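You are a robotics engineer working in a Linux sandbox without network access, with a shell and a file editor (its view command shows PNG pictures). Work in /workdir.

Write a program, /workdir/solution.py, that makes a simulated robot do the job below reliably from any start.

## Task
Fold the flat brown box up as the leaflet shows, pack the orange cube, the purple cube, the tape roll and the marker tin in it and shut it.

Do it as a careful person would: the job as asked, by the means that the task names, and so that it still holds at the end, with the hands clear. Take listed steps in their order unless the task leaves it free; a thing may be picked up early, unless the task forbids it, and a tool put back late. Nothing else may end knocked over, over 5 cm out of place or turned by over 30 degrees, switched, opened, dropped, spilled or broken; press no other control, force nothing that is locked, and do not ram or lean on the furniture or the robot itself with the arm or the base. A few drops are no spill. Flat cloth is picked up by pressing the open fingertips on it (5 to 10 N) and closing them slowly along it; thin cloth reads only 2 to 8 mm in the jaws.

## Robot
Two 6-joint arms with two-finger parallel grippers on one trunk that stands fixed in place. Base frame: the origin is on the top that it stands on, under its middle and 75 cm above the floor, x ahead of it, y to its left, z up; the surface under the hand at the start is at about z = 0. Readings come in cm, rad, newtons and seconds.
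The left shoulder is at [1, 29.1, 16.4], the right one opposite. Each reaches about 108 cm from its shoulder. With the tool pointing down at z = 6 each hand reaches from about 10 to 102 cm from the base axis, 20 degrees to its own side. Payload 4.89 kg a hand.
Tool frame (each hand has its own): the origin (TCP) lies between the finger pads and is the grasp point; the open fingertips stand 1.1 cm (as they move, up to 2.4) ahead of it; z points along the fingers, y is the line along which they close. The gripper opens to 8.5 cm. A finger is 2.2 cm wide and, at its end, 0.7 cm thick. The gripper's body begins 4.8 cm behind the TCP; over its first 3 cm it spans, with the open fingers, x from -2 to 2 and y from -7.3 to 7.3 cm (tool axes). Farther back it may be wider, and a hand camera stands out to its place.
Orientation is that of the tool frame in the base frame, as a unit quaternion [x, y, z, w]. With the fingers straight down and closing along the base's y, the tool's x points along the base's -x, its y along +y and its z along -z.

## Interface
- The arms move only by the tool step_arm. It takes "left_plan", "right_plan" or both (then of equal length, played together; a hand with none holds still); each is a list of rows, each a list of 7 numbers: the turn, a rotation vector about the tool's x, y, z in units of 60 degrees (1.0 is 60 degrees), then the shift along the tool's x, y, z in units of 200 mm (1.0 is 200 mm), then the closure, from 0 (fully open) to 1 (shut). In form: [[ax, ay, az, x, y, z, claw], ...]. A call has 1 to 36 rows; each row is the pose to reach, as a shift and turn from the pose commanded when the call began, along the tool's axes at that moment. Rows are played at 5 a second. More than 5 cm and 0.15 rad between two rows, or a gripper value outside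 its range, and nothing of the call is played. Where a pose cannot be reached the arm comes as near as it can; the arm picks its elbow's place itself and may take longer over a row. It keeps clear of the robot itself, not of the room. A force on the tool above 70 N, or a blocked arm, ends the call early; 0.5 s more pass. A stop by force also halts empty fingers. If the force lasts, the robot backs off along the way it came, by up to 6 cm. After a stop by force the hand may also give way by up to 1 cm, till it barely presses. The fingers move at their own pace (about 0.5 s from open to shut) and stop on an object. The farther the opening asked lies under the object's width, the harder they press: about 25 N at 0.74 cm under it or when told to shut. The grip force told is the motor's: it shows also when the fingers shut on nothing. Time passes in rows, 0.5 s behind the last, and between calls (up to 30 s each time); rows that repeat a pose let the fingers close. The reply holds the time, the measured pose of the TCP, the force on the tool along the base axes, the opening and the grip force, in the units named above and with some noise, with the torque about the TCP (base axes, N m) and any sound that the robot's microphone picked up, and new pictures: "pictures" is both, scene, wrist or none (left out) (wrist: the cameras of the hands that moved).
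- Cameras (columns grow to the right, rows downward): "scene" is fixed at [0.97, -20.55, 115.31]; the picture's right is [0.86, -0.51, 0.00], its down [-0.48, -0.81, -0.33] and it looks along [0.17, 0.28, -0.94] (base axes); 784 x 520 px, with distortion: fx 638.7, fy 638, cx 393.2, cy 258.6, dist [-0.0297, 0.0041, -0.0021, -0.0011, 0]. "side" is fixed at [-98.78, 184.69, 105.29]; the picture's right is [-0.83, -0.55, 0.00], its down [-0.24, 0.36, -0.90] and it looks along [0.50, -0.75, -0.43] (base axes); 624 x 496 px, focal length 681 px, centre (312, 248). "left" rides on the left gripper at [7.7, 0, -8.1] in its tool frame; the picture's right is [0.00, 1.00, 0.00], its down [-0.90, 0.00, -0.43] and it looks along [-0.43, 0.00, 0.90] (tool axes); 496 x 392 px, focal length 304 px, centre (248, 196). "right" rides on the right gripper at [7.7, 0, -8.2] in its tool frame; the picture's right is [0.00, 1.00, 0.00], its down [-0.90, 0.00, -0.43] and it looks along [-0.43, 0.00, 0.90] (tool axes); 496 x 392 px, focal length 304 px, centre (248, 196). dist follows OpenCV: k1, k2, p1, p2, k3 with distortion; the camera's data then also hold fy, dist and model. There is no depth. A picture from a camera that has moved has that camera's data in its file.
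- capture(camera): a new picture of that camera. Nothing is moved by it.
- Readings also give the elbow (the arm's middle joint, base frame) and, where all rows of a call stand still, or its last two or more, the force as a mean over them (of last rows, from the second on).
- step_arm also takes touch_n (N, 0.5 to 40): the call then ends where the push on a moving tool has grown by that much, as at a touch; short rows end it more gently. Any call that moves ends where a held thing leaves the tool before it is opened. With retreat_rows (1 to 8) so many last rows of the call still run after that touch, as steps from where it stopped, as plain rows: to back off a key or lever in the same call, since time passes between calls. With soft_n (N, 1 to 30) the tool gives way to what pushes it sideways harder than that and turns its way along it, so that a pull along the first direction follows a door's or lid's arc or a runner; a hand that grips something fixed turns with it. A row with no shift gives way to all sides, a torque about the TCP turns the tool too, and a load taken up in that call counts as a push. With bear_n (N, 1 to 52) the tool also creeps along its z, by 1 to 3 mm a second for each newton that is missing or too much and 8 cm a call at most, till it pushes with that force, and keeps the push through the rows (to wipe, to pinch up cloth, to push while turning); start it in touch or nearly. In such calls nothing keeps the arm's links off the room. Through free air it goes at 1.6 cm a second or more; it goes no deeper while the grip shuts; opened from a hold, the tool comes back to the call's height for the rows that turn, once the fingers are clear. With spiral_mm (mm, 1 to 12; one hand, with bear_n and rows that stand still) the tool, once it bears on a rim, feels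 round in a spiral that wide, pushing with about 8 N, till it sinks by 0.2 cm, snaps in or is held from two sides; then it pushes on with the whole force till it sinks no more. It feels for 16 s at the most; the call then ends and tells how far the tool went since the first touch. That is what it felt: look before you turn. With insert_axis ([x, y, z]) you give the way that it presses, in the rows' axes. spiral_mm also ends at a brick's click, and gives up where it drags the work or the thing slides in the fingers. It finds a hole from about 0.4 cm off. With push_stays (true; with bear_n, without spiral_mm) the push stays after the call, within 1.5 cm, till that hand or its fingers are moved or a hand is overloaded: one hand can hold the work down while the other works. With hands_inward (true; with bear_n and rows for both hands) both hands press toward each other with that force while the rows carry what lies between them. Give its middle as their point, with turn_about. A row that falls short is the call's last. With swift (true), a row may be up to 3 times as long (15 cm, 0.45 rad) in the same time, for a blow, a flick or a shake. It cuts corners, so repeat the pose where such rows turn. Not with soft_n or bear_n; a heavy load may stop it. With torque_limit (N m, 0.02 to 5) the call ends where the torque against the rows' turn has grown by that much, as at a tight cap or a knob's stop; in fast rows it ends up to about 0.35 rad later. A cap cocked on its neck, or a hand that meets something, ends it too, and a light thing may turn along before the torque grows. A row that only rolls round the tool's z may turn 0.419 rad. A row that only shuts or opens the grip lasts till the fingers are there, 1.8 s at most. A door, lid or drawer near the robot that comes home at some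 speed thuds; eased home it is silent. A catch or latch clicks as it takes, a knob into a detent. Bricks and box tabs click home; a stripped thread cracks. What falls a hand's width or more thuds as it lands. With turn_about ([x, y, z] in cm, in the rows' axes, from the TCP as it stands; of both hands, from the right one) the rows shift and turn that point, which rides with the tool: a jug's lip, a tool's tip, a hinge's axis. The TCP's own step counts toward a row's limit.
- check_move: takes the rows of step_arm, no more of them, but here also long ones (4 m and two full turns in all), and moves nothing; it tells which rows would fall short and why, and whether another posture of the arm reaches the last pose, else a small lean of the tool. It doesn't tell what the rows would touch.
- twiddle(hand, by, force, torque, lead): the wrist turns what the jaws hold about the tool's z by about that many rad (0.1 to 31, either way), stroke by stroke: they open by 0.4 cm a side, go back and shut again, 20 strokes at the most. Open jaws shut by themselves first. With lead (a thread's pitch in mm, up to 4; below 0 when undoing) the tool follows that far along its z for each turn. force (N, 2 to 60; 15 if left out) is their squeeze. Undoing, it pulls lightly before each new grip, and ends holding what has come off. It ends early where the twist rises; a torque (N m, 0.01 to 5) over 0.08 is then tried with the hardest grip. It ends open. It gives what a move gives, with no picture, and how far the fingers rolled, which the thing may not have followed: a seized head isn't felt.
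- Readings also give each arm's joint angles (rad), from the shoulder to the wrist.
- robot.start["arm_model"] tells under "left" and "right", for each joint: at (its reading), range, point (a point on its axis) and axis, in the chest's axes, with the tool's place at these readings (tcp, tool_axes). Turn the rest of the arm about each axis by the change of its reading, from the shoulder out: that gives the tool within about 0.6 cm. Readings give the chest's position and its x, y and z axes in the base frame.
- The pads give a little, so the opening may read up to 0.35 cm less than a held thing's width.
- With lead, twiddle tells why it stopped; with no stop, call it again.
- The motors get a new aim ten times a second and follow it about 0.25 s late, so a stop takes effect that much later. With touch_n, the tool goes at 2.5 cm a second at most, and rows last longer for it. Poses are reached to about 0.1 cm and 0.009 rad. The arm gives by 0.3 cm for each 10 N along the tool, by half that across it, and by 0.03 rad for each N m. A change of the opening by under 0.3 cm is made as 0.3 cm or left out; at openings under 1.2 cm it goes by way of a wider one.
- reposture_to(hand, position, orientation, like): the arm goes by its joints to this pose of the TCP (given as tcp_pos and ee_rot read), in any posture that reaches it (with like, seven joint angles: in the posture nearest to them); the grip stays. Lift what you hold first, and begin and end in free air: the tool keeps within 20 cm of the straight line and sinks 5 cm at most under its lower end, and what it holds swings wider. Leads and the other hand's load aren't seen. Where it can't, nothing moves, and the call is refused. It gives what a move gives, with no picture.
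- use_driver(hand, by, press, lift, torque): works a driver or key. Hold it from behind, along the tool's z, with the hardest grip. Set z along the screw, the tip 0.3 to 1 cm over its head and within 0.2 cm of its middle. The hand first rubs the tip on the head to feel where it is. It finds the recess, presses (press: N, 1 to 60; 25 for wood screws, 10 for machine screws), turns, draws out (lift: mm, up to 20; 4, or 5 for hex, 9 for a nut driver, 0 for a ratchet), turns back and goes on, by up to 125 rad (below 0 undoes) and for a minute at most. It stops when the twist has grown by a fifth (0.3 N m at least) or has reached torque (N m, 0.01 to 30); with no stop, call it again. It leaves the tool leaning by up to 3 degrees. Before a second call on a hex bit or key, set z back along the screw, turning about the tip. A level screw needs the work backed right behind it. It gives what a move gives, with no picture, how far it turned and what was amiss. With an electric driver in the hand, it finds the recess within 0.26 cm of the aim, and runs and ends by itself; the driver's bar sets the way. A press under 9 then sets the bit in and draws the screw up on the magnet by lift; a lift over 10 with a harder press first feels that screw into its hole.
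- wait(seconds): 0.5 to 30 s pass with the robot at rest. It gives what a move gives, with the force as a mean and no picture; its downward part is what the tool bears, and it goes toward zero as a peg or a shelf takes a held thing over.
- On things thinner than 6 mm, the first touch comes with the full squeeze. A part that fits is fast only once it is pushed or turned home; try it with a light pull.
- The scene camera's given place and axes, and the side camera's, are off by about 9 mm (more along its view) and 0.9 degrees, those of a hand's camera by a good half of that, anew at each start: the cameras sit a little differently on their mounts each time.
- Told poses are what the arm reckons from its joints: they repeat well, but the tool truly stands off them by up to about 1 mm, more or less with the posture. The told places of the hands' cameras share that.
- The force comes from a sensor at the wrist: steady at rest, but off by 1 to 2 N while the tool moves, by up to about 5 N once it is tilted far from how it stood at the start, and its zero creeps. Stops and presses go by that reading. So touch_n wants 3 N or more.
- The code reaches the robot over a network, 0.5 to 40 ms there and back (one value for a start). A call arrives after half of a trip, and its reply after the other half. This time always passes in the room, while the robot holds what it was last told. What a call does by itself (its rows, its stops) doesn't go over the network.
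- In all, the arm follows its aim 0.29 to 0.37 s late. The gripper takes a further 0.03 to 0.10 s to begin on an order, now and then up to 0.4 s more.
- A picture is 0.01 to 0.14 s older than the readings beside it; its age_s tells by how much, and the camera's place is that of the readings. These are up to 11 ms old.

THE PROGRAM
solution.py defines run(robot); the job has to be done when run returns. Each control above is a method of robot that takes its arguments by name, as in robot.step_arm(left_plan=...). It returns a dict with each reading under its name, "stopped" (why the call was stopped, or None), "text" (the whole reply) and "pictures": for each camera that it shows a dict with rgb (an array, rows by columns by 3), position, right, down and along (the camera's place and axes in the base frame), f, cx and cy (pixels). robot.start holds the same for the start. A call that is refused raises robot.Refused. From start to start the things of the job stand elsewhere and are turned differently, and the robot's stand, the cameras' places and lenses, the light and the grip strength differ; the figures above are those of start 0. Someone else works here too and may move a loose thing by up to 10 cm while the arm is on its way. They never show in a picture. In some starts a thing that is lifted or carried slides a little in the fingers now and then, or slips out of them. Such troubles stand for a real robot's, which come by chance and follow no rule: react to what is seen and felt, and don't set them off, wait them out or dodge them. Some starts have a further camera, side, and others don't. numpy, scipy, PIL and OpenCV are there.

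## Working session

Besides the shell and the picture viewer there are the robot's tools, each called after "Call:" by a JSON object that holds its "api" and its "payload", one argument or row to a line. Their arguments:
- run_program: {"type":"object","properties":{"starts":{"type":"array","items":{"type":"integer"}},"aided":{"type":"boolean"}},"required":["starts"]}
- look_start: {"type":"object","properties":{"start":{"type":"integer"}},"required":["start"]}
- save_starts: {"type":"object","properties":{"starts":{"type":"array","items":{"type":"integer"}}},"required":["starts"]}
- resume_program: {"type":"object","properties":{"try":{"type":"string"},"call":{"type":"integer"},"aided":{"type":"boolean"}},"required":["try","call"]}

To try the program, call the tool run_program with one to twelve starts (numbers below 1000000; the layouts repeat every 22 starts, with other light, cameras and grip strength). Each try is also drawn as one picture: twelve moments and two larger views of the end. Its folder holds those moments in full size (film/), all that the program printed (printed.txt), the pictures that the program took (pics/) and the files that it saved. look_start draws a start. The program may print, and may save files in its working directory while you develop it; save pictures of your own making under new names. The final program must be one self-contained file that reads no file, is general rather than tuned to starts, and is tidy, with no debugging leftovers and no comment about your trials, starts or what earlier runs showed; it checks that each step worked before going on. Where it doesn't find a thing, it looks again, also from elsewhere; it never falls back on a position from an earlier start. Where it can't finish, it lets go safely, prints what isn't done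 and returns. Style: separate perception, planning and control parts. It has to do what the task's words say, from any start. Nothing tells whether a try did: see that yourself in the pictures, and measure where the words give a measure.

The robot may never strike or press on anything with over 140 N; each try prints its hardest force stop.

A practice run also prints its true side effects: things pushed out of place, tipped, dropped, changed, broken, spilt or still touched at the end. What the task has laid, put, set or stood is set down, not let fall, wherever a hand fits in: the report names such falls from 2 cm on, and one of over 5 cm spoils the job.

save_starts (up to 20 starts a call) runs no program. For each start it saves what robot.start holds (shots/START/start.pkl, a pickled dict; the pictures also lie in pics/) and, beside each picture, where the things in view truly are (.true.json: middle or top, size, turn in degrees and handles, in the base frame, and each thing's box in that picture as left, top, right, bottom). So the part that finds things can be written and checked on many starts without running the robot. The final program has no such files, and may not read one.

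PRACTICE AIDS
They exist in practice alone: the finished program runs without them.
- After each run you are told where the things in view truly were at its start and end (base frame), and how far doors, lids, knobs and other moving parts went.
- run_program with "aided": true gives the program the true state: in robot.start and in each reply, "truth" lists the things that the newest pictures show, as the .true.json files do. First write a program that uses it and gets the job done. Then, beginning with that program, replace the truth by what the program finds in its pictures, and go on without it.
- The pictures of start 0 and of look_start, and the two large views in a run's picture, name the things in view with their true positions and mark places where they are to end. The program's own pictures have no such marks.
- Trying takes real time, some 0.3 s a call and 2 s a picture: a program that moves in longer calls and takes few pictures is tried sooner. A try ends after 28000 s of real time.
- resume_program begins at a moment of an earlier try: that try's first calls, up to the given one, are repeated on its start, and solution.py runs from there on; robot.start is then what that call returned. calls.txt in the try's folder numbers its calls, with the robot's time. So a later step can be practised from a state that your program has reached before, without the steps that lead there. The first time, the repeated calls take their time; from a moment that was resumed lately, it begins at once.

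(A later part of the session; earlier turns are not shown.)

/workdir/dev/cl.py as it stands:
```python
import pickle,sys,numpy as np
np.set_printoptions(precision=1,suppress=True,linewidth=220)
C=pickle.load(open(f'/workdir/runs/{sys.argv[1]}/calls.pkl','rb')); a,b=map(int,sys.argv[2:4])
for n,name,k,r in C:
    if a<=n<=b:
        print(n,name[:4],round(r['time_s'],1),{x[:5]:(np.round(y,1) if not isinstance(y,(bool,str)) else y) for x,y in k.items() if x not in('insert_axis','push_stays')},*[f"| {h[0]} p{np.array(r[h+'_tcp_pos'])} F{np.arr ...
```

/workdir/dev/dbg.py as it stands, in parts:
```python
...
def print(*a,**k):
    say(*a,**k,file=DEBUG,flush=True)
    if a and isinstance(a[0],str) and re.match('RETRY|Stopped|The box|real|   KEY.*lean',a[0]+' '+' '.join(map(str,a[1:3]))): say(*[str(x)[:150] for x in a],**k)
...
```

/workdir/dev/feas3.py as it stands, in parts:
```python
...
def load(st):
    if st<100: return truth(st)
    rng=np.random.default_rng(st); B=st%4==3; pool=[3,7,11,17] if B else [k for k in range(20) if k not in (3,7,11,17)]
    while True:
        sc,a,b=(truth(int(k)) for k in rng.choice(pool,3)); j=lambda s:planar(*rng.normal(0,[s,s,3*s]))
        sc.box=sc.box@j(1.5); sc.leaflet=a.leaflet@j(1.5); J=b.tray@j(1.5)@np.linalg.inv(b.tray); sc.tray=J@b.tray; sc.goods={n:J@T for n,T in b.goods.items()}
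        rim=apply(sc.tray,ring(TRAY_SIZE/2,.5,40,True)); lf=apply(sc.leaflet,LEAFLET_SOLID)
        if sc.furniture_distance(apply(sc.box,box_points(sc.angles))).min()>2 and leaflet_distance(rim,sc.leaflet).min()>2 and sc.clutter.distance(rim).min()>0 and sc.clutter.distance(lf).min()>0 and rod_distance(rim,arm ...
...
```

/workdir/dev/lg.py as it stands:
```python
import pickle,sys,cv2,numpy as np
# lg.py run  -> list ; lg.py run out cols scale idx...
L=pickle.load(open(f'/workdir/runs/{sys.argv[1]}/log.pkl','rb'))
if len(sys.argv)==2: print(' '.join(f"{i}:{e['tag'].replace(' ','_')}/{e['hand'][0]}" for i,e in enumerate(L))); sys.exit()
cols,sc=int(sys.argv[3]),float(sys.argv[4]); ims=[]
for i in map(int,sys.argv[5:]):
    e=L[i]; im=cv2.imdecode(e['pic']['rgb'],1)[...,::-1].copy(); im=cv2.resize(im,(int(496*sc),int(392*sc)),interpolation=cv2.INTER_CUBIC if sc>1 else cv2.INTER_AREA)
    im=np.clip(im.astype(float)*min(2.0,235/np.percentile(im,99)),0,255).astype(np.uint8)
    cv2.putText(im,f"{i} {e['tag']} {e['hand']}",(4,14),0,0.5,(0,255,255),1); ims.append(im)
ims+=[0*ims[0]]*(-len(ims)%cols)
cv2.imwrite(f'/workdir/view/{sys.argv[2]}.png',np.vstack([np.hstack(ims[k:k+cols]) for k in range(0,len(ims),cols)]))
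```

```bash
cd /workdir; sed -n 360,680p src/40_strokes.py
```

```text
    return np.nan_to_num(room, nan=-99.0), balls


def role_options(scene, role, hand, tall, bound):
    """The rows of a role that score over `bound` with the box where it lies: numbers, rooms, the arm's balls."""
    poses = scene.box @ role.poses
    q = joints_for(hand, poses)
    with np.errstate(invalid="ignore"):
        usable = np.abs(np.diff(q, axis=1)).max((1, 2), initial=0.0) < 2.5
    usable &= np.isfinite(q).all((1, 2)) & (np.minimum(role.rooms, AMPLE) - role.costs > bound)
    if role.presses:
        usable &= poses[:, -1, 0, 3] > TABLE_REAR
    rows, rooms = np.flatnonzero(usable), np.minimum(role.rooms, AMPLE)[usable]
    for key in np.roll(range(poses.shape[1]), -1):
        if len(rows):
            blocks = [(scene.box @ T, half) for T, half in (role.tall[key] if role.tall else tall)]
            rooms = np.minimum(rooms, arm_room(scene, hand, poses[rows, key], role.claw, blocks)[0])
            good = rooms - role.costs[rows] > bound
            rows, rooms = rows[good], rooms[good]
    order = np.argsort(role.costs[rows] - rooms, kind="stable")
    return rows[order], rooms[order], balls_of(hand, q[rows[order]], role.claw)


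def plan_variant(scene, stroke, variant, hand, bound):
    tall, work, best = stroke.tall, variant.work, None
    rows, rooms, balls = role_options(scene, work, hand, tall, bound)
    helpers = []
    for role in variant.helps if len(rows) else ():
        helpers.append((role, *role_options(scene, role, other(hand), tall, bound)))
        if not len(helpers[-1][1]):
            return None
    for row, room, keys in list(zip(rows, rooms, balls))[:6]:
        cost, helps, leeway = work.costs[row], [], 0.0
        for role, help_rows, help_rooms, help_balls in helpers:
            if room - cost <= bound:
                break
            apart = np.min([ball_gaps(help_balls, GUARD, keys[key], GUARD).min(1) for key in role.beside], 0)
            both = np.minimum.reduce([apart, scene.trust * apart, help_rooms])
            j = np.argmax(both - role.costs[help_rows] + 0.02 * np.minimum(apart, 8))
            room, leeway = min(room, both[j]), max(leeway, role.costs[help_rows[j]])
            helps.append(role.poses[help_rows[j]])
        if len(helps) == len(helpers) and room - cost - leeway > bound:
            best = Plan(room - cost - leeway, room, stroke, hand, variant.offset, work.poses[row], helps)
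            bound = best.score
    return best


def plan_stroke(scene, stroke, bound=-3.0):
    """The best choice of hands and poses for a stroke with the box where it lies; None if none beats `bound`."""
    best = None
    for variant in stroke.variants:
        if variant.errand is not None and (scene.box_distance(variant.errand) - BULK).min() < 1.0:
            continue
        for hand in variant.hands:
            best = plan_variant(scene, stroke, variant, hand, best.score if best else bound) or best
    return best


# ======================================================================================
# Planning: where the box has to lie, and how it gets there
# ======================================================================================
class Table:
    """The room around the box at every place of a lattice, and the cheapest ways there from where it lies.
    `holding` names a hand that has to come along, and its pose on the box."""
    XS, YS, YAWS = np.arange(6.0, 47), np.arange(-32.0, 35), np.arange(-180.0, 180, 5)
    CELL, RIM, LEVELS = 0.5, 45.0, (0.0, 2 * CARD, 6.0, 13.0)

    def __init__(self, scene, holding=None):
        xs, ys = (np.arange(a[0] - self.RIM, a[-1] + self.RIM, self.CELL) for a in (self.XS, self.YS))
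        ground = np.stack([*np.meshgrid(xs, ys, indexing="ij"), np.full((len(xs), len(ys)), 0.5)], -1)
        self.scene, self.holding, self.corner, self.points = scene, holding, ground[0, 0, :2], box_points(scene.angles)
        tray = [] if scene.tray is None else [(scene.tray, np.array([*TRAY_SIZE / 2, 9]))]
        low = np.minimum(scene.furniture_distance(ground), blocks_distance(ground, tray)) - 0.5
        feet = rod_distance(ground, arm_feet(10.2 if self.points[:, 2].max() > 2 else 8.0))
        post = rod_distance(ground, POST_FOOTPRINT), rod_distance(ground + self.LEVELS[3] * Z, POST[2:]) - 0.5
        high, top = (scene.furniture_distance(ground + level * Z) - 0.5 for level in self.LEVELS[2:])
        layers = [[low], [low, feet, post[0]], [high, feet, post[0]], [top, feet, post[1]]]
        self.maps = np.array([np.min(layer, 0) for layer in layers], np.float32)

    def maps_for(self, points):
        """Pairs of distance map and points. High card passes over the tray. Flat card may lie under the robot's
        feet, as it does at the start, but the middle of the floor has to stay clear of them."""
        points = np.concatenate([points, ring(4.0, 1.0, 12)])
        levels = np.digitize(points[:, 2], self.LEVELS[1:])
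        return [(distances, np.unique((points[levels == k, :2] / self.CELL).round(), axis=0) * self.CELL)
                for k, distances in enumerate(self.maps)]

    def holder_room(self, places):
        if self.holding is None:
            return np.full(len(places), 99.0)
        (hand, hold), tall = self.holding, tall_blocks([self.scene.angles])
        return np.concatenate([arm_room(self.scene, hand, part @ hold, 1.0, [(part @ T, half) for T, half in tall])[0]
                               for part in np.array_split(places, len(places) // 2000 + 1)]) - 0.7

    def room_at(self, places, points):
        rooms = []
        for distances, part in self.maps_for(points):
            cells = (apply_all(places, np.column_stack([part, 0 * part[:, 0]]))[..., :2] - self.corner) / self.CELL
            rooms.append(ndimage.map_coordinates(distances, np.moveaxis(cells, -1, 0), order=1, mode="nearest")
                         .min(-1, initial=99.0))
        return np.minimum.reduce([*rooms, self.holder_room(places)])

    def room_all_over(self, points):
        """The room at every place. While its lid lies flat, the box is not turned right round."""
        allowed = stands_up(self.scene.angles) | (np.abs(self.YAWS) <= max(100, abs(yaw_of(self.scene.box)) + 5))
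        rooms = np.tile(np.where(allowed, 99, -99).astype(np.float32), (len(self.XS), len(self.YS), 1))
        for (distances, part), k in product(self.maps_for(points), np.flatnonzero(allowed)):
            room = rooms[..., k].copy()
            for i, j in ((part @ turn(Z, self.YAWS[k])[:2, :2].T + self.RIM) / self.CELL).round().astype(int):
                np.minimum(room, distances[i::2, j::2][:len(self.XS), :len(self.YS)], out=room)
            rooms[..., k] = room
        return rooms

    def place(self, node):
        return planar(self.XS[node[0]], self.YS[node[1]], self.YAWS[node[2]])

    def is_near(self, node):
        distance, angle = gap(self.scene.box, self.place(node))
        return distance + 15 * angle < 1.5

    def explore(self):
        """Finds the effort of sliding the box to each place. Narrow passages count many times over."""
        rooms, box = self.room_all_over(self.points), self.scene.box
        if self.holding is not None:
            places = np.array([self.place(node) for node in np.argwhere(rooms > -2)])
            rooms[rooms > -2] = np.minimum(rooms[rooms > -2], self.holder_room(places))
        here = tuple(np.abs(wrap(axis - value)).argmin() for axis, value in
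                     zip((self.XS, self.YS, self.YAWS), (*box[:2, 3], yaw_of(box))))
        toll = np.where(rooms >= min(-0.7, rooms[here] - 0.4), 1 + np.maximum(2 - rooms, 0) ** 4, np.inf)
        number, links = np.arange(rooms.size).reshape(rooms.shape), []
        for step in list(product((1, 0, -1), repeat=3))[:13]:
            a, b = (tuple(slice(max(-s, 0), n - max(s, 0)) for s, n in zip(way, rooms.shape[:2]))
                    for way in (step, np.negative(step)))
            start, end = number[a].ravel(), np.roll(number[b], -step[2], 2).ravel()
            length = np.linalg.norm(np.multiply(step, (1, 1, 1.3))) * (toll.flat[start] + toll.flat[end]) / 2
            free = np.isfinite(length)
            links.append((length[free], start[free], end[free]))
        lengths, starts, ends = map(np.concatenate, zip(*links))
        graph = sparse.csr_matrix((lengths, (starts, ends)), (rooms.size,) * 2)
        effort, self.before = dijkstra(graph, False, number[here], return_predecessors=True)
        self.effort = effort.reshape(rooms.shape)

    def best_place(self, stroke, samples=150):
        """The reachable place where a stroke has most room for little effort: its node and the plan there."""
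        rooms, rng = self.room_all_over(stroke.points), np.random.default_rng(0)
        penalty = 0.5 * np.maximum(2.0 - rooms, 0) + 0.01 * self.effort
        penalty += 0.1 * np.maximum(12 - self.XS, 0)[:, None, None]
        penalty[rooms < 0.3] = np.inf
        nodes = np.argwhere(np.isfinite(penalty))
        nodes = nodes[rng.permutation(len(nodes))[:samples]]
        found, tried = [(-6.0, None, None)], set()

        def consider(node, bound):
            node = (*np.clip(node[:2], 0, np.array(rooms.shape[:2]) - 1), node[2] % len(self.YAWS))
            if node not in tried and bound + penalty[node] < AMPLE:
                tried.add(node)
                plan = plan_stroke(replace(self.scene, box=self.place(node)), stroke, bound + penalty[node])
                if plan and plan.score - penalty[node] > found[-1][0]:
                    found.append((plan.score - penalty[node], node, plan))
                    found.sort(key=lambda entry: -entry[0])

        for node in sorted(map(tuple, nodes), key=lambda node: penalty[node]):
            consider(node, found[0][0] - 0.7 * (found[0][0] < 1.0))
        for spread in np.linspace(3.0, 0.7, samples if len(found) > 1 else 0):
            node = found[rng.integers(min(len(found) - 1, int(spread + 0.5)))][1]
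            consider(node + rng.normal(0, spread, 3).round().astype(int), found[0][0] + 0.05)
        return found[0]

    def best_of(self, strokes):
        """The best place for the first of some strokes that has a good one, or else for any; None if none has room."""
        best = (-9.0, None, None)
        for stroke in strokes:
            best = max(best, self.best_place(stroke), key=lambda entry: entry[0])
            if best[0] > 1.0:
                break
        if best[2] is None or best[2].room < 1.0:
            best = max([best, self.best_place(strokes[0], 700)], key=lambda entry: entry[0])
        return best if best[2] is not None and best[2].room >= 0 else None

    def way_to(self, node):
        """Places, about 1 cm apart, from where the box lies to a node, straight wherever that is no tighter."""
        numbers = [np.ravel_multi_index(node, self.effort.shape)]
        while self.before[numbers[-1]] >= 0:
            numbers.append(self.before[numbers[-1]])
        stops = [self.scene.box] + [self.place(np.unravel_index(number, self.effort.shape))
                                    for number in numbers[-2::-1] or numbers]
        rooms, way, i = np.minimum(self.room_at(np.array(stops), self.points), 2.0), [stops[0]], 0
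        while i < len(stops) - 1:
            for j in range(len(stops) - 1, i, -1):
                distance, angle = gap(stops[i], stops[j])
                shares = np.linspace(0, 1, int(distance + 15 * angle) + 2)
                line = np.array([blend(stops[i], stops[j], share) for share in shares])
                needed = np.interp(np.linspace(i, j, len(line)), range(len(rooms)), rooms) - 0.4
                if j == i + 1 or (self.room_at(line, self.points) >= needed).all():
                    way, i = way + list(line[1:]), j
                    break
        return np.array(way)


def choose_slack_wing(scene):
    """The wing on whose side the hands will have most room to shut the box."""
    def merit(name):
        angles = {**scene.angles, **LET_GO, **SAGGED, **dict.fromkeys(WINGS, FIRM_WING), name: SLACK_WING}
        table = Table(replace(scene, angles=angles, goods={}))
        table.explore()
        return table.best_place(shut_stroke("shut", angles), 700)[0]

    return max(WINGS, key=merit)


def choose_lid_grip(scene):
    """The hand and grip with which the lid can be taken and then kept in hand while both its wings are folded."""
    table, angles, best = Table(scene), {**scene.angles, **HELD}, (-99.0, HANDS, LID_GRIPS)
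    table.explore()
    for hand, facing in product(HANDS, (1, -1)):
        grips = [(x, R, cost) for x, R, cost in LID_GRIPS if facing * R[0, 0] > 0]
        score, node, plan = table.best_place(lid_stroke("lid", scene.angles, [hand], grips), 100)
        if plan is None or plan.room < 0 or score + 0.5 < best[0]:
            continue
        hold = plan.work[-1]
        towing = Table(replace(scene, box=table.place(node), angles=angles), (hand, hold))
        towing.explore()
        merit = min(score + 0.5, *(towing.best_place(wing_stroke(name, angles, hand, hold))[0] for name in WINGS))
        grips = [(x, R, cost) for x, R, cost in grips if np.allclose(holding_pose(R, x, HELD, 90 - slope(HELD)), hold)]
        print('   grip?', plan.hand, plan.offset, plan.work[-1][:3, 0].round(1), round(score, 1), round(merit, 1))
        best = max(best, (merit, [hand], grips), key=lambda entry: entry[0])
        if merit > 0.4:
            break
    return best[1:]


def sliding_role(angles):
    """The grips by which the box can be slid: a pinch on a standing wall, or open fingers on the flat blank."""
    walls = [((9.4 * s, y), 90) for side, s in SIGN.items() if angles[side + " side"] > 55 for y in (-4, 0, 4)]
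    walls += [((x, RIM_Y), 0) for x in (-4, 0, 4) if angles["rim"] > 70]
    rows = [(tips_at([(*spot, 10), (*spot, 2.8)], R), cost + 0.8 * (along == 0)) for spot, along in walls
            for R, cost in orientations((along, along + 180), (12, 24), (along, along + 180))]
    if rows:
        return make_role(rows, WALL_CLAW, None, [angles], [name for name in PANELS if name not in LID_PANELS])
    return make_role([(tips_at([(x, y, 7), (x, y, CARD)], R, 0.0), np.hypot(x, y - 7) / 8) for x in (-4, 0, 4)
                      for y in (-3, 2, 7, 12, 17) for R, _ in orientations(range(0, 360, 45))], 0.0)


def plan_slides(scene, way):
    """The grips that take the box farthest along a way, best first, and the same for half as far.
    Each is a hand, its key poses, its claw, and the number of places."""
    role, tall, best = sliding_role(scene.angles), tall_blocks([scene.angles]), {}
    for hand in HANDS:
        alive, rooms, last = np.arange(len(role.poses)), np.minimum(role.rooms, AMPLE), None
        for count, place in enumerate(way, 1):
            poses = place @ role.poses[alive]
            room = arm_room(scene, hand, poses, role.claw, [(place @ T, half) for T, half in tall])[0].min(1)
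            roll = joints_for(hand, poses[:, 1])[:, 5]
            good = (room > 0.5) & (np.abs(roll - (roll if last is None else last)) < 1)
            alive, rooms, last = alive[good], np.minimum(rooms, room)[good], roll[good]
            if not len(alive):
                break
            scores = 0.25 * count + 2.0 * (count == len(way)) + rooms - role.costs[alive]
            if count > 1 and scores.max() > best.get(hand, [-99.0])[0]:
                best[hand] = scores.max(), hand, role.poses[alive[scores.argmax()]], count
    ranked = sorted(best.values(), key=lambda entry: -entry[0])
    return [(hand, keys, role.claw, max(count // parts, 2)) for parts in (1, 2) for _, hand, keys, count in ranked]


# ======================================================================================
# Planning: where to look from
# ======================================================================================
CAMERA = np.array([7.7, 0, -8.1])
SIGHT = unit([-0.26, 0, 0.97])  # the middle of what the fingers leave free of the picture


def stands_out(eyes, points, angles):
    """Which points have no part of the box, in this shape, before or behind them as seen from each eye."""
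    covered = False
    for name, panel in PANELS.items():
        T = np.linalg.inv(panel_frame(name, angles) @ pose(CARD / 2 * Z))
        start, end = apply(T, eyes)[:, None], apply(T, points)
        hit = (start + (end - start) * start[..., 2:] / (start - end)[..., 2:])[..., :2]
        covered |= ((hit > panel.outline.min(0) - 0.3) & (hit < panel.outline.max(0) + 0.3)).all(-1)
    return ~covered


def telltale_area(box, eyes, shows, shapes):
    """The area by which the outlines of two shapes of the box differ as seen from each eye."""
    eyes, area = apply(np.linalg.inv(box), eyes), 0.0
    for (angles, others), (name, panel) in product((shapes, shapes[::-1]), PANELS.items()):
        frame = panel_frame(name, angles)
        if not np.allclose(frame, panel_frame(name, others), atol=0.1):
            points = apply(frame, edge_points(shrunk(panel.outline, 0.7), 2.5, CARD / 2))
            facing = np.abs(unit(points - eyes[:, None]) @ frame[:3, 2])
            telling = stands_out(eyes, points, others) & shows(apply(box, points))
            area += np.ptp(panel.outline, axis=0).prod() * (facing * telling).mean(1)
    return area


def plan_views(scene, hand, q, claw, neighbour, points, distances, shapes):
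    """Poses from which a hand's camera sees the points and can tell the first of some shapes of the box
    from the others. They come best first, each with its merit."""
    turns = np.array([upright(facing, lean, facing + toward) for facing in range(0, 360, 30)
                      for lean, toward in ((0, 0), (15, 0), (18, 90), (18, 180), (18, 270))])
    middle = (points.min(0) + points.max(0)) / 2
    poses = np.array([pose(middle - R @ (CAMERA + distance * SIGHT), R) for R in turns for distance in distances])
    goals = joints_for(hand, poses)
    free = clearance(scene, hand, goals, claw, neighbour) > 2.0
    poses, goals = poses[free], goals[free]
    eyes, own = poses[:, :3, 3] + poses[:, :3, :3] @ CAMERA, balls_of(hand, goals, claw)

    def shows(points):
        rays = (points - eyes[:, None]) @ poses[:, :3, :3] @ turn(Y, -25.5)
        framed = (np.abs(rays[..., 0]) < 0.6 * rays[..., 2]) & (np.abs(rays[..., 1]) < 0.77 * rays[..., 2])
        return framed & ~hidden_by(eyes, points, own, RADII + 0.3) & ~hidden_by(eyes, points, neighbour, RADII + 0.8)

    telling = 1.0
    for shape in shapes[1:]:
        telling = np.minimum(telling, 0.4 + telltale_area(scene.box, eyes, shows, (shapes[0], shape)) / 12)
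    merit = telling * shows(points).mean(1) - 0.05 * np.linalg.norm(goals - q, axis=1)
    merit -= 0.004 * np.linalg.norm(eyes - middle, axis=1)
    return [(merit[i], hand, poses[i]) for i in np.argsort(-merit)]
```

```bash
cd /workdir; python3 - <<'E'
import pickle,numpy as np
C=pickle.load(open('runs/112_start106/calls.pkl','rb'))
for n,name,k,r in C:
    if r['stopped'] and 'right hand' in r['stopped']:
        print(n,r['right_tcp_pos'],r['right_ee_rot'],r['right_contact_force'],r['stopped'])
E
head -40 runs/112_start106/debug.txt; grep -h "edge \[" runs/11[12]_*/debug.txt | head -5
```

```text
55 [29.9, 18.86, 2.6] [0.597, 0.797, 0.053, -0.071] [0.4, 0.5, 0.2] stopped in row 5 (right hand): the force on the tool changed by as much as was asked; the commanded pose now lies on the row's line, as far along as the tool got
70 [29.93, 19.04, 2.6] [0.597, 0.797, 0.053, -0.071] [-0.1, -0.1, 0.8] stopped in row 5 (right hand): the force on the tool changed by as much as was asked; the commanded pose now lies on the row's line, as far along as the tool got
85 [29.97, 19.02, 2.6] [0.594, 0.8, 0.05, -0.069] [-0.2, 0.0, 0.5] stopped in row 6 (right hand): the force on the tool changed by as much as was asked; the commanded pose now lies on the row's line, as far along as the tool got
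100 [29.96, 19.06, 2.6] [0.597, 0.797, 0.053, -0.071] [0.0, 0.3, 0.7] stopped in row 5 (right hand): the force on the tool changed by as much as was asked; the commanded pose now lies on the row's line, as far along as the tool got
115 [29.89, 18.91, 2.6] [0.597, 0.797, 0.053, -0.07] [0.1, 0.3, 0.2] stopped in row 5 (right hand): the force on the tool changed by as much as was asked; the commanded pose now lies on the row's line, as far along as the tool got
130 [29.89, 19.01, 2.59] [0.597, 0.797, 0.053, -0.07] [0.2, 0.6, 0.2] stopped in row 6 (right hand): the force on the tool changed by as much as was asked; the commanded pose now lies on the row's line, as far along as the tool got
145 [29.85, 19.05, 2.61] [0.597, 0.797, 0.053, -0.07] [0.1, 0.4, 0.3] stopped in row 5 (right hand): the force on the tool changed by as much as was asked; the commanded pose now lies on the row's line, as far along as the tool got
   pattern leaflet 0.91
   survey fit 0.99 0.9 591.0
   pattern leaflet 0.96
   pattern tray 1.0
     = find_furniture True call 32 log 11 ([13.0, 19.7], 16)
   pattern orange cube 0.62
   pattern purple cube 0.61
   pattern tape roll 0.48
   pattern marker tin 0.97
   view right 0.84 0
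   pattern tape roll 0.66
   view left 0.51 0
   view left 0.5 0
   view right 0.47 0
   view right 0.45 1
   survey fit 0.99 0.95 1004.5
   pattern leaflet 0.95
   pattern tray 1.0
     = find_furniture True call 44 log 16 ([13.0, 19.7], 16)
plan right side right 3.0 1.4 off -5 z [ 0.   0.2 -1. ] t 116
   confirm 0.99 0.99 50.0 0.09 0.2
   pin [-6.6 -5.1  0.4] [ 0.2 -0.  -1. ] [-0.9  5.7 47.9]
RETRY the card's edge is not where it was seen
   view left 0.61 0
   fit 1.0 0.95 117.0 {'right side': -2}
     = find_box True call 60 log 19 ([13.0, 19.6], 17)
plan right side right 3.0 1.4 off -5 z [ 0.   0.2 -1. ] t 163
   confirm 0.99 0.99 52.5 0.02 0.0
   pin [-6.6 -5.1  0.5] [ 0.2 -0.  -1. ] [-1.5  3.6 46.6]
RETRY the card's edge is not where it was seen
   view left 0.61 0
   fit 0.99 0.95 117.5 {'right side': -2}
     = find_box True call 75 log 22 ([13.0, 19.6], 17)
plan right side right 3.0 1.4 off -5 z [ 0.   0.2 -1. ] t 186
   confirm 0.99 0.99 55.5 0.04 0.0
   pin [-6.6 -5.   0.5] [ 0.2 -0.  -1. ] [-1.3  6.4 48. ]
RETRY the card's edge is not where it was seen
   view left 0.61 0
   fit 1.0 0.95 117.0 {'right side': -2}
     = find_box True call 90 log 25 ([13.0, 19.7], 17)
   edge [15.06 -5.01  0.22] [ 3.  -0.9  1.8]
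   edge [15.02 -5.    0.25] [ 7.5 -1.9  1.1]
   edge [14.95 -4.98  0.24] [11.4 -2.   0.5]
   edge [14.91 -4.99  0.26] [14.2  0.3 -0.1]
   edge [-14.74  -0.02   0.02] [-4.9  1.4  3. ]
```

```bash
cd /workdir; for d in runs/11[12]_*; do awk -v d=$d '/^plan (right side|left side|inner|flap)/{p=$0; f=1} /edge \[/{if(f){print d, p, "||", $0; f=0}}' $d/debug.txt; done | sed -E 's/runs\///; s/ t [0-9]+//' | awk '{print}' | grep -v "z \[ *-\?0\. *-\?0\. *-1\. *\]" | head -40; echo; for d in runs/11[12]_*; do awk -v d=$d '/^plan (right side|left side|inner|flap)/{p=$0; f=1} /edge \[/{if(f){print d, p, "||", $0; f=0}}' $d/debug.txt; done | grep "z \[ *-\?0\. *-\?0\. *-1\. *\]" | sed -E 's/.*edge \[ *([-0-9.]+) +([-0-9.]+) +([-0-9.]+) *\].*/\3/' | sort -n | tr '\n' ' '; grep -n "^CARD\|def tip_ahead" -A3 src/*.py | head -20
```

```text
111_start101 plan right side right 3.0 1.4 off -5 z [ 0.   0.2 -1. ] ||    edge [15.06 -5.01  0.22] [ 3.  -0.9  1.8]
111_start92 plan flap left 3.0 1.2 off -5 z [-0.2  0.  -1. ] ||    edge [ 5.02 38.36 -0.  ] [1.6 3.  0.2]
112_start105 plan right side left 3.0 1.4 off 5 z [-0.  -0.2 -1. ] ||    edge [14.82  4.97  0.19] [ 2.9 -1.7  0.6]
112_start125 plan left side right 1.7 -0.2 off 5 z [ 0.   0.2 -1. ] ||    edge [-14.99  -5.01   0.26] [-2.8  0.5  0.2]
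112_start99 plan right side left 3.0 1.4 off 5 z [-0.  -0.2 -1. ] ||    edge [15.03  4.96  0.22] [ 4.4 -1.5  0.8]

-0.31 -0.3 -0.3 -0.28 -0.27 -0.26 -0.26 -0.26 -0.26 -0.25 -0.24 -0.22 -0.2 -0.07 -0.04 -0.03 -0.02 -0.01 -0.01 0. 0.01 0.01 0.01 0.01 0.02 0.02 0.02 0.02 0.02 0.02 0.02 0.02 0.02 0.02 0.03 0.03 0.03 0.03 0.03 0.03 0.03 0.03 0.03 0.03 0.03 0.03 0.03 0.03 0.04 0.04 0.04 0.04 0.04 0.04 0.04 0.04 0.04 0.04 0.04 0.05 0.05 0.05 0.05 0.05 0.05 0.05 0.05 0.05 0.06 0.06 0.06 0.06 0.06 0.06 0.06 0.06 0.06 0.07 0.07 0.07 0.07 0.07 0.07 0.08 0.08 0.08 0.1 0.11 src/10_geometry.py:111:def tip_ahead(claw):
src/10_geometry.py-112-    """How far the fingertips stand ahead of the TCP."""
src/10_geometry.py-113-    return np.interp(claw, [0, 0.25, 0.5, 0.75, 1], [1.1, 1.7, 2.12, 2.33, 2.36])
src/10_geometry.py-114-
--
src/10_geometry.py:243:CARD = 0.3
src/10_geometry.py-244-
src/10_geometry.py-245-
src/10_geometry.py-246-def mirrored(half):
```

```bash
cd /workdir; grep -n "slack" runs/112_start88/debug.txt; sed -n '/^slack/,$p' runs/112_start88/debug.txt | head -70; python3 dev/lg.py 112_start88
```

```text
125:slack left wing
slack left wing
   grip? left 2 [ 0.9 -0.1 -0.3] -1.3 -2.9
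   grip? right -2 [-0.9 -0.1 -0.3] -1.2 -2.7
  move to [21.  1.] 100.0 for right wing 1.1
   confirm 1.0 0.99 30.5 0.12 0.2
   view right 0.8 0
   fit 1.0 0.97 127.0 {}
     = find_box True call 284 log 51 ([21.0, 0.8], 101)
plan right wing right 1.5 -0.0 off -2 z [ 0.3 -0.2 -0.9] t 711
   confirm 1.0 0.98 66.5 0.11 0.2
   pin [ 5.  -4.   0.4] [ 0.1  0.1 -1. ] [-4.5  3.2 38.9]
   bears [ 0.   -0.6  -0.15]
   on [-2.  30.3  0.5] F [1.2 4.  2.6] w 6.53 call 298
   ridden [-2.   3.4 17.1] F [-1.1 -1.6  1. ] w 6.43 call 299
   grip 0.0 29.8
RETRY the lid is not between the fingers
   view right 0.83 0
   fit 1.0 0.98 89.5 {'back': 1, 'lid': 0, 'flap': 59}
     = find_box True call 317 log 54 ([21.2, 0.9], 101)
plan right wing right 1.5 -0.0 off -2 z [ 0.3 -0.2 -0.9] t 781
   confirm 0.99 0.98 64.0 0.16 0.1
   pin [ 5.  -4.   0.4] [ 0.1  0.1 -1. ] [-3.9  3.1 39.1]
   bears [-0.   -0.36 -0.03]
   on [-2.  30.4  0.8] F [0.9 0.6 3.9] w 6.49 call 330
   ridden [-2.   3.4 17. ] F [-0.8 -1.7  1. ] w 6.49 call 331
   grip 0.0 27.2
RETRY the lid is not between the fingers
   view right 0.83 0
   fit 1.0 0.98 87.0 {'back': 1, 'lid': 0, 'flap': 59}
     = find_box True call 349 log 57 ([21.3, 0.9], 101)
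plan right wing right 1.6 0.1 off -2 z [ 0.3 -0.2 -0.9] t 845
   confirm 0.99 0.98 65.0 0.18 0.1
   pin [ 4.9 -4.1  0.4] [ 0.1  0.1 -1. ] [-2.4  2.  40.5]
   bears [-0.02 -0.33 -0.06]
   on [-2.  30.4  0.8] F [0.6 0.7 2.7] w 6.43 call 362
   ridden [-2.   3.3 17. ] F [-0.5 -1.6  0.9] w 6.39 call 363
   grip 0.0 30.0
RETRY the lid is not between the fingers
   view right 0.84 0
   fit 1.0 0.98 87.5 {'back': 1, 'lid': 0, 'flap': 59}
     = find_box True call 381 log 60 ([21.3, 0.9], 101)
plan right wing right 1.7 0.1 off -2 z [ 0.3 -0.2 -0.9] t 910
   confirm 0.99 0.98 65.0 0.17 0.1
   pin [ 5.  -4.   0.4] [ 0.1  0.1 -1. ] [-4.2  3.5 39.2]
   bears [-0.02 -0.34 -0.03]
   on [-2.  30.4  0.8] F [0.8 1.2 2.4] w 6.43 call 394
   ridden [-2.1  3.3 17. ] F [-0.2 -1.8  1. ] w 6.39 call 395
   grip 0.0 27.5
RETRY the lid is not between the fingers
   view right 0.84 0
   fit 1.0 0.98 87.0 {'back': 1, 'lid': 0, 'flap': 59}
     = find_box True call 413 log 63 ([21.4, 0.9], 101)
plan right wing right 1.8 0.2 off -2 z [ 0.3 -0.2 -0.9] t 973
   confirm 0.99 0.98 66.0 0.19 0.1
   pin [ 4.9 -4.   0.4] [ 0.1  0.1 -1. ] [-4.8  2.4 39.5]
   bears [ 0.01 -0.32 -0.08]
   on [-2.  30.4  0.8] F [0.9 1.  2.7] w 6.43 call 426
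   ridden [-1.9  3.4 17.2] F [-0.3 -1.6  0.7] w 6.39 call 427
   grip 0.0 30.0
RETRY the lid is not between the fingers
   view right 0.84 0
   fit 1.0 0.98 88.5 {'back': 2, 'lid': -1, 'flap': 60}
     = find_box True call 445 log 66 ([21.4, 0.9], 101)
plan right wing right 1.8 0.3 off -2 z [ 0.3 -0.2 -0.9] t 1037
   confirm 0.99 0.98 64.5 0.18 0.1
   pin [ 5.  -4.   0.4] [ 0.1  0.1 -1. ] [-4.6  3.5 39.2]
   bears [-0.05 -0.36 -0.12]
   on [-2.1 30.4  0.8] F [1.4 0.8 3.3] w 6.49 call 458
   ridden [-2.1  3.4 17.2] F [-0.2 -1.7  1.2] w 6.43 call 459
   grip 0.0 29.2
0:survey/l 1:survey/l 2:survey/l 3:survey/l 4:survey/l 5:survey/l 6:survey/r 7:survey/r 8:survey/r 9:survey/r 10:survey/r 11:survey/r 12:survey/l 13:survey/l 14:survey/r 15:confirm_box/l 16:confirm_box/r 17:inspect/r 18:confirm_box/l 19:inspect/r 20:confirm_box/l 21:confirm_box/r 22:inspect/l 23:confirm_box/l 24:confirm_box/r 25:inspect/l 26:confirm_box/l 27:confirm_box/r 28:inspect/l 29:confirm_box/l 30:inspect/l 31:confirm_box/l 32:confirm_box/r 33:inspect/l 34:confirm_box/l 35:inspect/l 36:confirm_box/l 37:confirm_box/r 38:inspect/l 39:confirm_box/l 40:confirm_box/r 41:inspect/l 42:confirm_box/l 43:confirm_box/r 44:inspect/l 45:confirm_box/l 46:inspect/r 47:confirm_box/l 48:confirm_box/r 49:inspect/r 50:confirm_box/l 51:inspect/r 52:confirm_box/l 53:confirm_box/r 54:inspect/r 55:confirm_box/l 56:confirm_box/r 57:inspect/r 58:confirm_box/l 59:confirm_box/r 60:inspect/r 61:confirm_box/l 62:confirm_box/r 63:inspect/r 64:confirm_box/l 65:confirm_box/r 66:inspect/r 67:confirm_box/l 68:confirm_box/r 69:inspect/r 70:confirm_box/l 71:confirm_box/r 72:inspect/r
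```

```bash
cd /workdir; for d in runs/11[012]_*; do echo "$d $(grep -A6 -m1 -E '^plan (right|left) wing' $d/debug.txt | grep -E 'bears|check on|^ +on' | tr '\n' ' ') $(grep -B40 -m1 -E '^plan (right|left) wing' $d/debug.txt | grep '= find_box' | tail -1 | sed -E 's/.*\(/(/') $(grep -m1 -E '^plan (right|left) wing' $d/debug.txt)"; done | cut -c1-260
```

```text
runs/110_start56    bears True [ 0.02 -0.27 -1.09]    on [ 0.  30.5 -0.5] F [1.  2.4 0.8] w 6.44 call 344  ([6.0, 19.7], 95) plan right wing left 0.5 -0.1 off 0 z [ 0.  -0.2 -1. ] t 854
runs/110_start58    bears True [-0.02 -0.16  0.53]    on [-2.  30.6  1.1] F [-0.5  2.3  1.2] w 6.44 call 299  ([27.2, 2.2], 50) plan right wing left 3.0 1.1 off -2 z [ 0.3 -0.2 -0.9] t 719
runs/110_start59    bears False [-0.  -0.6 -1.2]    on [-0.  30.3 -0.5] F [-0.5  3.5  3.8] w 6.48 call 341  ([6.0, 14.9], 75) plan right wing left 1.1 0.2 off 0 z [ 0.2 -0.2 -1. ] t 772
runs/110_start62    bears True [-0.01 -0.16 -1.15]    on [-0.  30.6 -0.5] F [0.6 3.6 0.2] w 6.44 call 310  ([5.9, 15.1], 75) plan right wing left 0.9 0.0 off 0 z [ 0.2 -0.2 -1. ] t 758
runs/110_start67    bears True [-0.04 -0.26 -1.17]    on [-0.  30.5 -0.6] F [0.6 2.3 0.2] w 6.52 call 320  ([6.3, 14.9], 76) plan right wing left 1.1 0.2 off 0 z [ 0.2 -0.2 -1. ] t 771
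runs/110_start69    bears True [ 0.04 -0.25 -1.1 ]    on [ 0.  30.5 -0.5] F [0.6 0.8 1.7] w 6.48 call 319  ([5.9, -15.8], 100) plan right wing right 1.1 0.2 off 0 z [-0.2 -0.2 -1. ] t 782
runs/110_start70    bears True [ 0.01 -0.19 -1.2 ]    on [ 0.  30.6 -0.6] F [0.1 3.  1.6] w 6.49 call 314  ([6.3, 14.9], 75) plan right wing left 1.1 0.2 off 0 z [ 0.2 -0.2 -1. ] t 788
runs/110_start75    bears False [-0.  -0.6 -1.2]    on [-0.  30.2 -0.5] F [-0.7  2.5  1.8] w 6.44 call 344  ([5.7, 15.3], 75) plan right wing left 0.8 -0.1 off 0 z [ 0.2 -0.2 -1. ] t 785
runs/110_start76    bears True [-0.02 -0.33 -1.15]    on [-0.  30.4 -0.5] F [0.5 1.6 0.5] w 6.51 call 292  ([6.2, 15.0], 75) plan right wing left 0.9 0.0 off 0 z [ 0.2 -0.2 -1. ] t 692
runs/110_start82    bears True [ 0.01 -0.25 -1.11]    on [ 0.  30.5 -0.5] F [ 0.7  2.  -0.5] w 6.48 call 304  ([6.0, 14.9], 75) plan right wing left 1.0 0.1 off 0 z [ 0.2 -0.2 -1. ] t 746
runs/110_start83    bears True [ 0.02 -0.07  0.56]    on [ 0.  30.7  1.2] F [0.4 1.7 1.6] w 6.45 call 350  ([14.8, -8.9], -25) plan right wing left 2.2 1.6 off 0 z [-0.3 -0.2 -0.9] t 805
runs/110_start87    bears True [-0.01 -0.1  -1.11]    on [-0.  30.7 -0.5] F [-1.1  4.3  1.9] w 6.39 call 301  ([6.0, 15.3], 75) plan right wing left 0.7 -0.2 off 0 z [ 0.2 -0.2 -1. ] t 757
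runs/111_start101    bears [ 0.  -0.6 -1.2]    on [-0.1 30.2 -0.5] F [-2.1  1.6  1.4] w 6.49 call 303  ([5.8, 15.0], 75) plan right wing left 1.1 0.2 off 0 z [ 0.2 -0.2 -1. ] t 720
runs/111_start102    bears [-0.06 -0.12  0.5 ]    on [-2.1 30.6  1.1] F [-0.5  2.1 -0.1] w 6.45 call 285  ([27.0, 1.9], 50) plan right wing left 3.0 1.1 off -2 z [ 0.3 -0.2 -0.9] t 687
runs/111_start103    bears [-0.  -0.6 -1.2]    on [ 0.  30.2 -0.5] F [1.3 2.9 2.8] w 6.45 call 318  ([6.0, 15.3], 75) plan right wing left 0.6 -0.3 off 0 z [ 0.2 -0.2 -1. ] t 788
runs/111_start107    bears [-0.05 -0.12 -1.2 ]    on [-0.  30.6 -0.6] F [0.3 1.9 0.7] w 6.47 call 302  ([6.2, 14.9], 75) plan right wing left 1.0 0.1 off 0 z [ 0.2 -0.2 -1. ] t 709
runs/111_start109    bears [-0.  -0.6 -1.2]    on [-0.  30.2 -0.5] F [1.2 3.1 2.4] w 6.48 call 308  ([5.7, 15.0], 75) plan right wing left 1.1 0.2 off 0 z [ 0.2 -0.2 -1. ] t 770
runs/111_start89    bears [ 0.03 -0.42 -1.14]    on [ 0.  30.3 -0.5] F [-0.5  3.2  0.9] w 6.53 call 295  ([6.2, 15.2], 74) plan right wing left 0.5 -0.4 off 0 z [ 0.2 -0.2 -1. ] t 702
runs/111_start91    bears [-0.    0.04  0.5 ]    on [-0.  30.8  1.1] F [-1.1  3.3 -0.2] w 6.44 call 299  ([18.0, -12.2], -5) plan right wing left 2.1 1.5 off 0 z [-0.3 -0.2 -0.9] t 757
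runs/111_start92    bears [-0.02 -0.18 -1.11]    on [-0.  30.6 -0.5] F [-0.7  2.2  0.7] w 6.49 call 309  ([6.2, 15.1], 76) plan right wing left 1.0 0.1 off 0 z [ 0.2 -0.2 -1. ] t 765
runs/111_start93    bears [ 0.07 -0.02 -1.17]    on [ 0.1 30.7 -0.6] F [0.2 3.5 0.8] w 6.47 call 290  ([6.5, 14.8], 75) plan right wing left 1.0 0.1 off 0 z [ 0.2 -0.2 -1. ] t 683
runs/111_start94    bears [-0.05 -0.27  0.32]    on [-0.  30.5  0.9] F [-0.9  3.1  0.5] w 6.43 call 303  ([31.0, 11.0], 75) plan right wing left 2.7 1.8 off 0 z [ 0.2 -0.2 -1. ] t 720
runs/111_start97    bears [-0.  -0.6 -1.2]    on [ 0.  30.3 -0.5] F [1.5 4.7 1.6] w 6.51 call 336  ([5.9, 14.9], 75) plan right wing left 1.1 0.2 off 0 z [ 0.2 -0.2 -1. ] t 802
runs/111_start98    bears [-0.01 -0.27 -1.18]    on [-0.  30.5 -0.6] F [1.5 2.5 0. ] w 6.53 call 299  ([6.1, 15.2], 74) plan right wing left 0.6 -0.3 off 0 z [ 0.2 -0.2 -1. ] t 708
runs/112_start100    bears [ 0.03 -0.19 -1.09]    on [ 0.  30.6 -0.5] F [ 1.3  4.5 -0.5] w 6.51 call 292  ([6.3, 14.9], 75) plan right wing left 1.1 0.2 off 0 z [ 0.2 -0.2 -1. ] t 709
runs/112_start104    bears [-0.01 -0.42 -1.17]    on [ 0.  30.3 -0.6] F [ 0.6  2.1 -0.7] w 6.43 call 301  ([6.1, 15.0], 75) plan right wing left 0.9 0.0 off 0 z [ 0.2 -0.2 -1. ] t 709
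runs/112_start105    bears [ 0.03 -0.27  0.54]    on [ 0.  30.5  1.1] F [-0.9  3.4  0.3] w 6.45 call 299  ([16.0, -9.1], -20) plan right wing left 2.2 1.6 off 0 z [-0.3 -0.2 -0.9] t 715
runs/112_start106   
runs/112_start108    bears [ 0.02 -0.24  0.17]    on [ 0.  30.5  0.8] F [-0.5  1.6  0. ] w 6.45 call 318  ([22.8, -19.2], -5) plan right wing left 2.1 1.8 off 0 z [ 0.  -0.2 -1. ] t 746
runs/112_start119    bears [ 0.02 -0.38 -1.06]    on [ 0.  30.4 -0.5] F [0.9 2.3 2. ] w 6.48 call 328  ([6.1, 15.0], 75) plan right wing left 1.0 0.1 off 0 z [ 0.2 -0.2 -1. ] t 784
runs/112_start125    bears [ 0.  -0.3 -1.1]    on [ 0.  30.5 -0.5] F [0.2 2.4 0.2] w 6.51 call 379  ([6.1, 15.3], 75) plan right wing left 0.6 -0.3 off 0 z [ 0.2 -0.2 -1. ] t 999
runs/112_start88    bears [ 0.   -0.6  -0.15]    on [-2.  30.3  0.5] F [1.2 4.  2.6] w 6.53 call 298  ([21.0, 0.8], 101) plan right wing right 1.5 -0.0 off -2 z [ 0.3 -0.2 -0.9] t 711
runs/112_start90    bears [ 0.   -0.38 -1.1 ]    on [ 0.  30.4 -0.5] F [ 0.7  2.9 -0.9] w 6.53 call 302  ([6.2, 14.9], 75) plan right wing left 1.0 0.1 off 0 z [ 0.2 -0.2 -1. ] t 712
runs/112_start95    bears [0.06 0.02 0.52]    on [ 0.1 30.8  1.1] F [0.1 4.4 1.9] w 6.49 call 322  ([14.9, -9.3], -20) plan right wing left 2.2 1.6 off 0 z [-0.3 -0.2 -0.9] t 779
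runs/112_start96    bears [-0.02 -0.12  0.52]    on [-0.  30.6  1.1] F [1.1 2.  0. ] w 6.46 call 299  ([28.7, -13.0], 15) plan right wing left 2.2 1.6 off 0 z [-0.3 -0.2 -0.9] t 712
runs/112_start99    bears [ 0.01 -0.12  0.15]    on [ 0.  30.6  0.8] F [ 0.3  2.5 -0.4] w 6.4 call 304  ([24.9, -20.9], 6) plan right wing left 2.3 2.0 off 0 z [ 0.  -0.2 -1. ] t 729
```

```bash
cd /workdir; python3 dev/cl.py 112_start88 292 300; python3 dev/cl.py 112_start88 325 331; python3 dev/lg.py 112_start88 out 2 1.3 51 52 53 56; ls runs/112_start88 runs/112_start88/film; grep -n "def at_tip" -A8 src/*.py; grep -n "TABLE_REAR" src/*.py; grep -n "^POST" src/*.py
```

```text
292 step 730.9 {'bear_': np.float64(40.0)} | l p[24.3  6.2  2.7] F[-8.8  6.4 40.7] w0.0 g26.5 | r p[-12.   -8.   10.1] F[1.6 0.5 1.9] w6.43 g0.1  
293 step 732.3 {'bear_': np.float64(40.0)} | l p[24.3  6.2  2.7] F[-4.5  3.2 38.9] w0.0 g27.1 | r p[-12.   -8.   10.1] F[1.6 0.6 2. ] w6.43 g0.1  
294 step 734.0 {} | l p[24.3  6.2  2.7] F[-4.5  2.6 38.8] w0.0 g26.6 | r p[-12.1  -7.8   2.7] F[1.3 0.9 2.5] w6.43 g0.1  
295 step 735.8 {'touch': np.float64(4.0)} | l p[24.4  6.2  2.7] F[-4.2  2.9 38.8] w0.0 g27.0 | r p[-12.1  -7.8   2. ] F[1.5 0.5 2.3] w6.43 g0.1  
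296 step 736.7 {} | l p[24.4  6.2  2.7] F[-4.2  3.1 38.6] w0.0 g27.0 | r p[-12.1  -7.8   2. ] F[1.3 0.7 2.2] w6.43 g0.0  
297 step 738.6 {} | l p[24.4  6.2  2.7] F[-4.2  2.8 38.7] w0.0 g27.5 | r p[-10.2  -7.4   2.1] F[-1.4  0.9  4.7] w6.49 g1.6  
298 step 742.0 {'touch': np.float64(5.0)} | l p[24.4  6.2  2.7] F[-3.5  2.7 38.4] w0.0 g26.8 | r p[-8.7 -7.1  2.1] F[-4.2  0.5  2.6] w6.53 g2.3  
299 step 749.5 {} | l p[24.4  6.2  2.7] F[-1.3  3.2 38.1] w0.0 g26.2 | r p[17.4 -2.4 18.5] F[ 1.8 -0.8  1. ] w6.43 g0.0  
300 step 752.1 {'bear_': np.float64(25.0)} | l p[24.4  6.3  2.7] F[ 0.9 -1.1 22.7] w0.0 g26.6 | r p[17.4 -2.4 18.5] F[ 1.7 -0.7  1. ] w6.43 g0.0  
325 step 796.2 {'bear_': np.float64(40.0)} | l p[24.5  6.3  2.7] F[-3.9  3.1 39.1] w0.0 g26.5 | r p[-11.8  -8.   10.3] F[1.8 1.  1.9] w6.49 g0.0  
326 step 797.9 {} | l p[24.5  6.3  2.7] F[-3.9  3.  39.2] w0.0 g27.0 | r p[-11.9  -8.    2.9] F[1.4 1.3 2. ] w6.43 g0.1  
327 step 799.8 {'touch': np.float64(4.0)} | l p[24.5  6.2  2.7] F[-3.9  3.  39.2] w0.0 g26.7 | r p[-11.9  -8.    2.2] F[1.1 1.2 2.1] w6.43 g0.0  
328 step 800.6 {} | l p[24.5  6.2  2.7] F[-4.   2.9 39.2] w0.0 g27.2 | r p[-11.9  -8.    2.2] F[1.3 1.4 2.3] w6.49 g0.2  
329 step 802.3 {} | l p[24.5  6.2  2.7] F[-3.7  2.7 38.9] w0.0 g26.8 | r p[-9.9 -7.6  2.2] F[0.3 0.7 2. ] w6.49 g0.4  
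330 step 805.8 {'touch': np.float64(5.0)} | l p[24.5  6.2  2.7] F[-3.3  2.5 38.7] w0.0 g26.8 | r p[-8.6 -7.3  2.3] F[-0.8  0.8  3.9] w6.49 g0.8 stopped in row 14 (right hand): the force on the tool change 
331 step 813.0 {} | l p[24.5  6.2  2.7] F[-1.6  2.6 38.3] w0.0 g27.2 | r p[17.6 -2.4 18.5] F[ 1.8 -0.5  1. ] w6.49 g0.1  
runs/112_start88:
calls.pkl
calls.txt
debug.txt
film
film.png
log.pkl
pics
printed.txt
solution.py

runs/112_start88/film:
00_0s.png
01_40s.png
02_66s.png
03_130s.png
04_190s.png
05_280s.png
06_353s.png
07_493s.png
08_694s.png
09_902s.png
10_1006s.png
11_1168s.png
src/10_geometry.py:116:def at_tip(point, R, claw=1.0, finger=0):
src/10_geometry.py-117-    """The TCP pose that puts the end of one finger (+1, -1), or the middle of both (0), at a point."""
src/10_geometry.py-118-    offset = [0, finger * (opening(claw) / 2 + 0.35), tip_ahead(claw)]
src/10_geometry.py-119-    return pose(np.asarray(point, float) - R @ offset, R)
src/10_geometry.py-120-
src/10_geometry.py-121-
src/10_geometry.py-122-def joints_for(hand, poses):
src/10_geometry.py-123-    """Joint angles for TCP poses (elbow up, wrist not flipped); NaN where there are none."""
src/10_geometry.py-124-    s, side_step = MIRROR[hand], SHOULDER_OUT - ELBOW_IN + WRIST_OUT
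src/10_geometry.py:223:TABLE_REAR = -5.0  # the table reaches at least as far back as the post's foot
src/20_perception.py:293:    clear_of_robot = (GROUND[..., 0] > TABLE_REAR + 3) & (rod_distance(GROUND, POST_FOOTPRINT + arm_feet(9.0)) > 4.5)
src/40_strokes.py:371:        usable &= poses[:, -1, 0, 3] > TABLE_REAR
src/60_folder.py:361:            droop = np.interp(apply(box, points[0])[0], [TABLE_REAR - 20, TABLE_REAR - 9], [1.0, -0.05])
src/10_geometry.py:220:POST = [((-0.5, 0, 0), (-0.5, 0, 1), 5.4), ((-9, 0, 9), (2.5, 0, 9), 3.0), ((0, 0, 10), (-24, 0, 100), 2.6)]
src/10_geometry.py:221:POST_FOOTPRINT = [POST[0], ((-9, 0, 0.5), (2.5, 0, 0.5), 3.0)]
src/20_perception.py:4:POST_BALLS = np.concatenate([np.linspace([*a, radius], [*b, radius], 2 + int(np.linalg.norm(np.subtract(b, a)) / 2.5))
```

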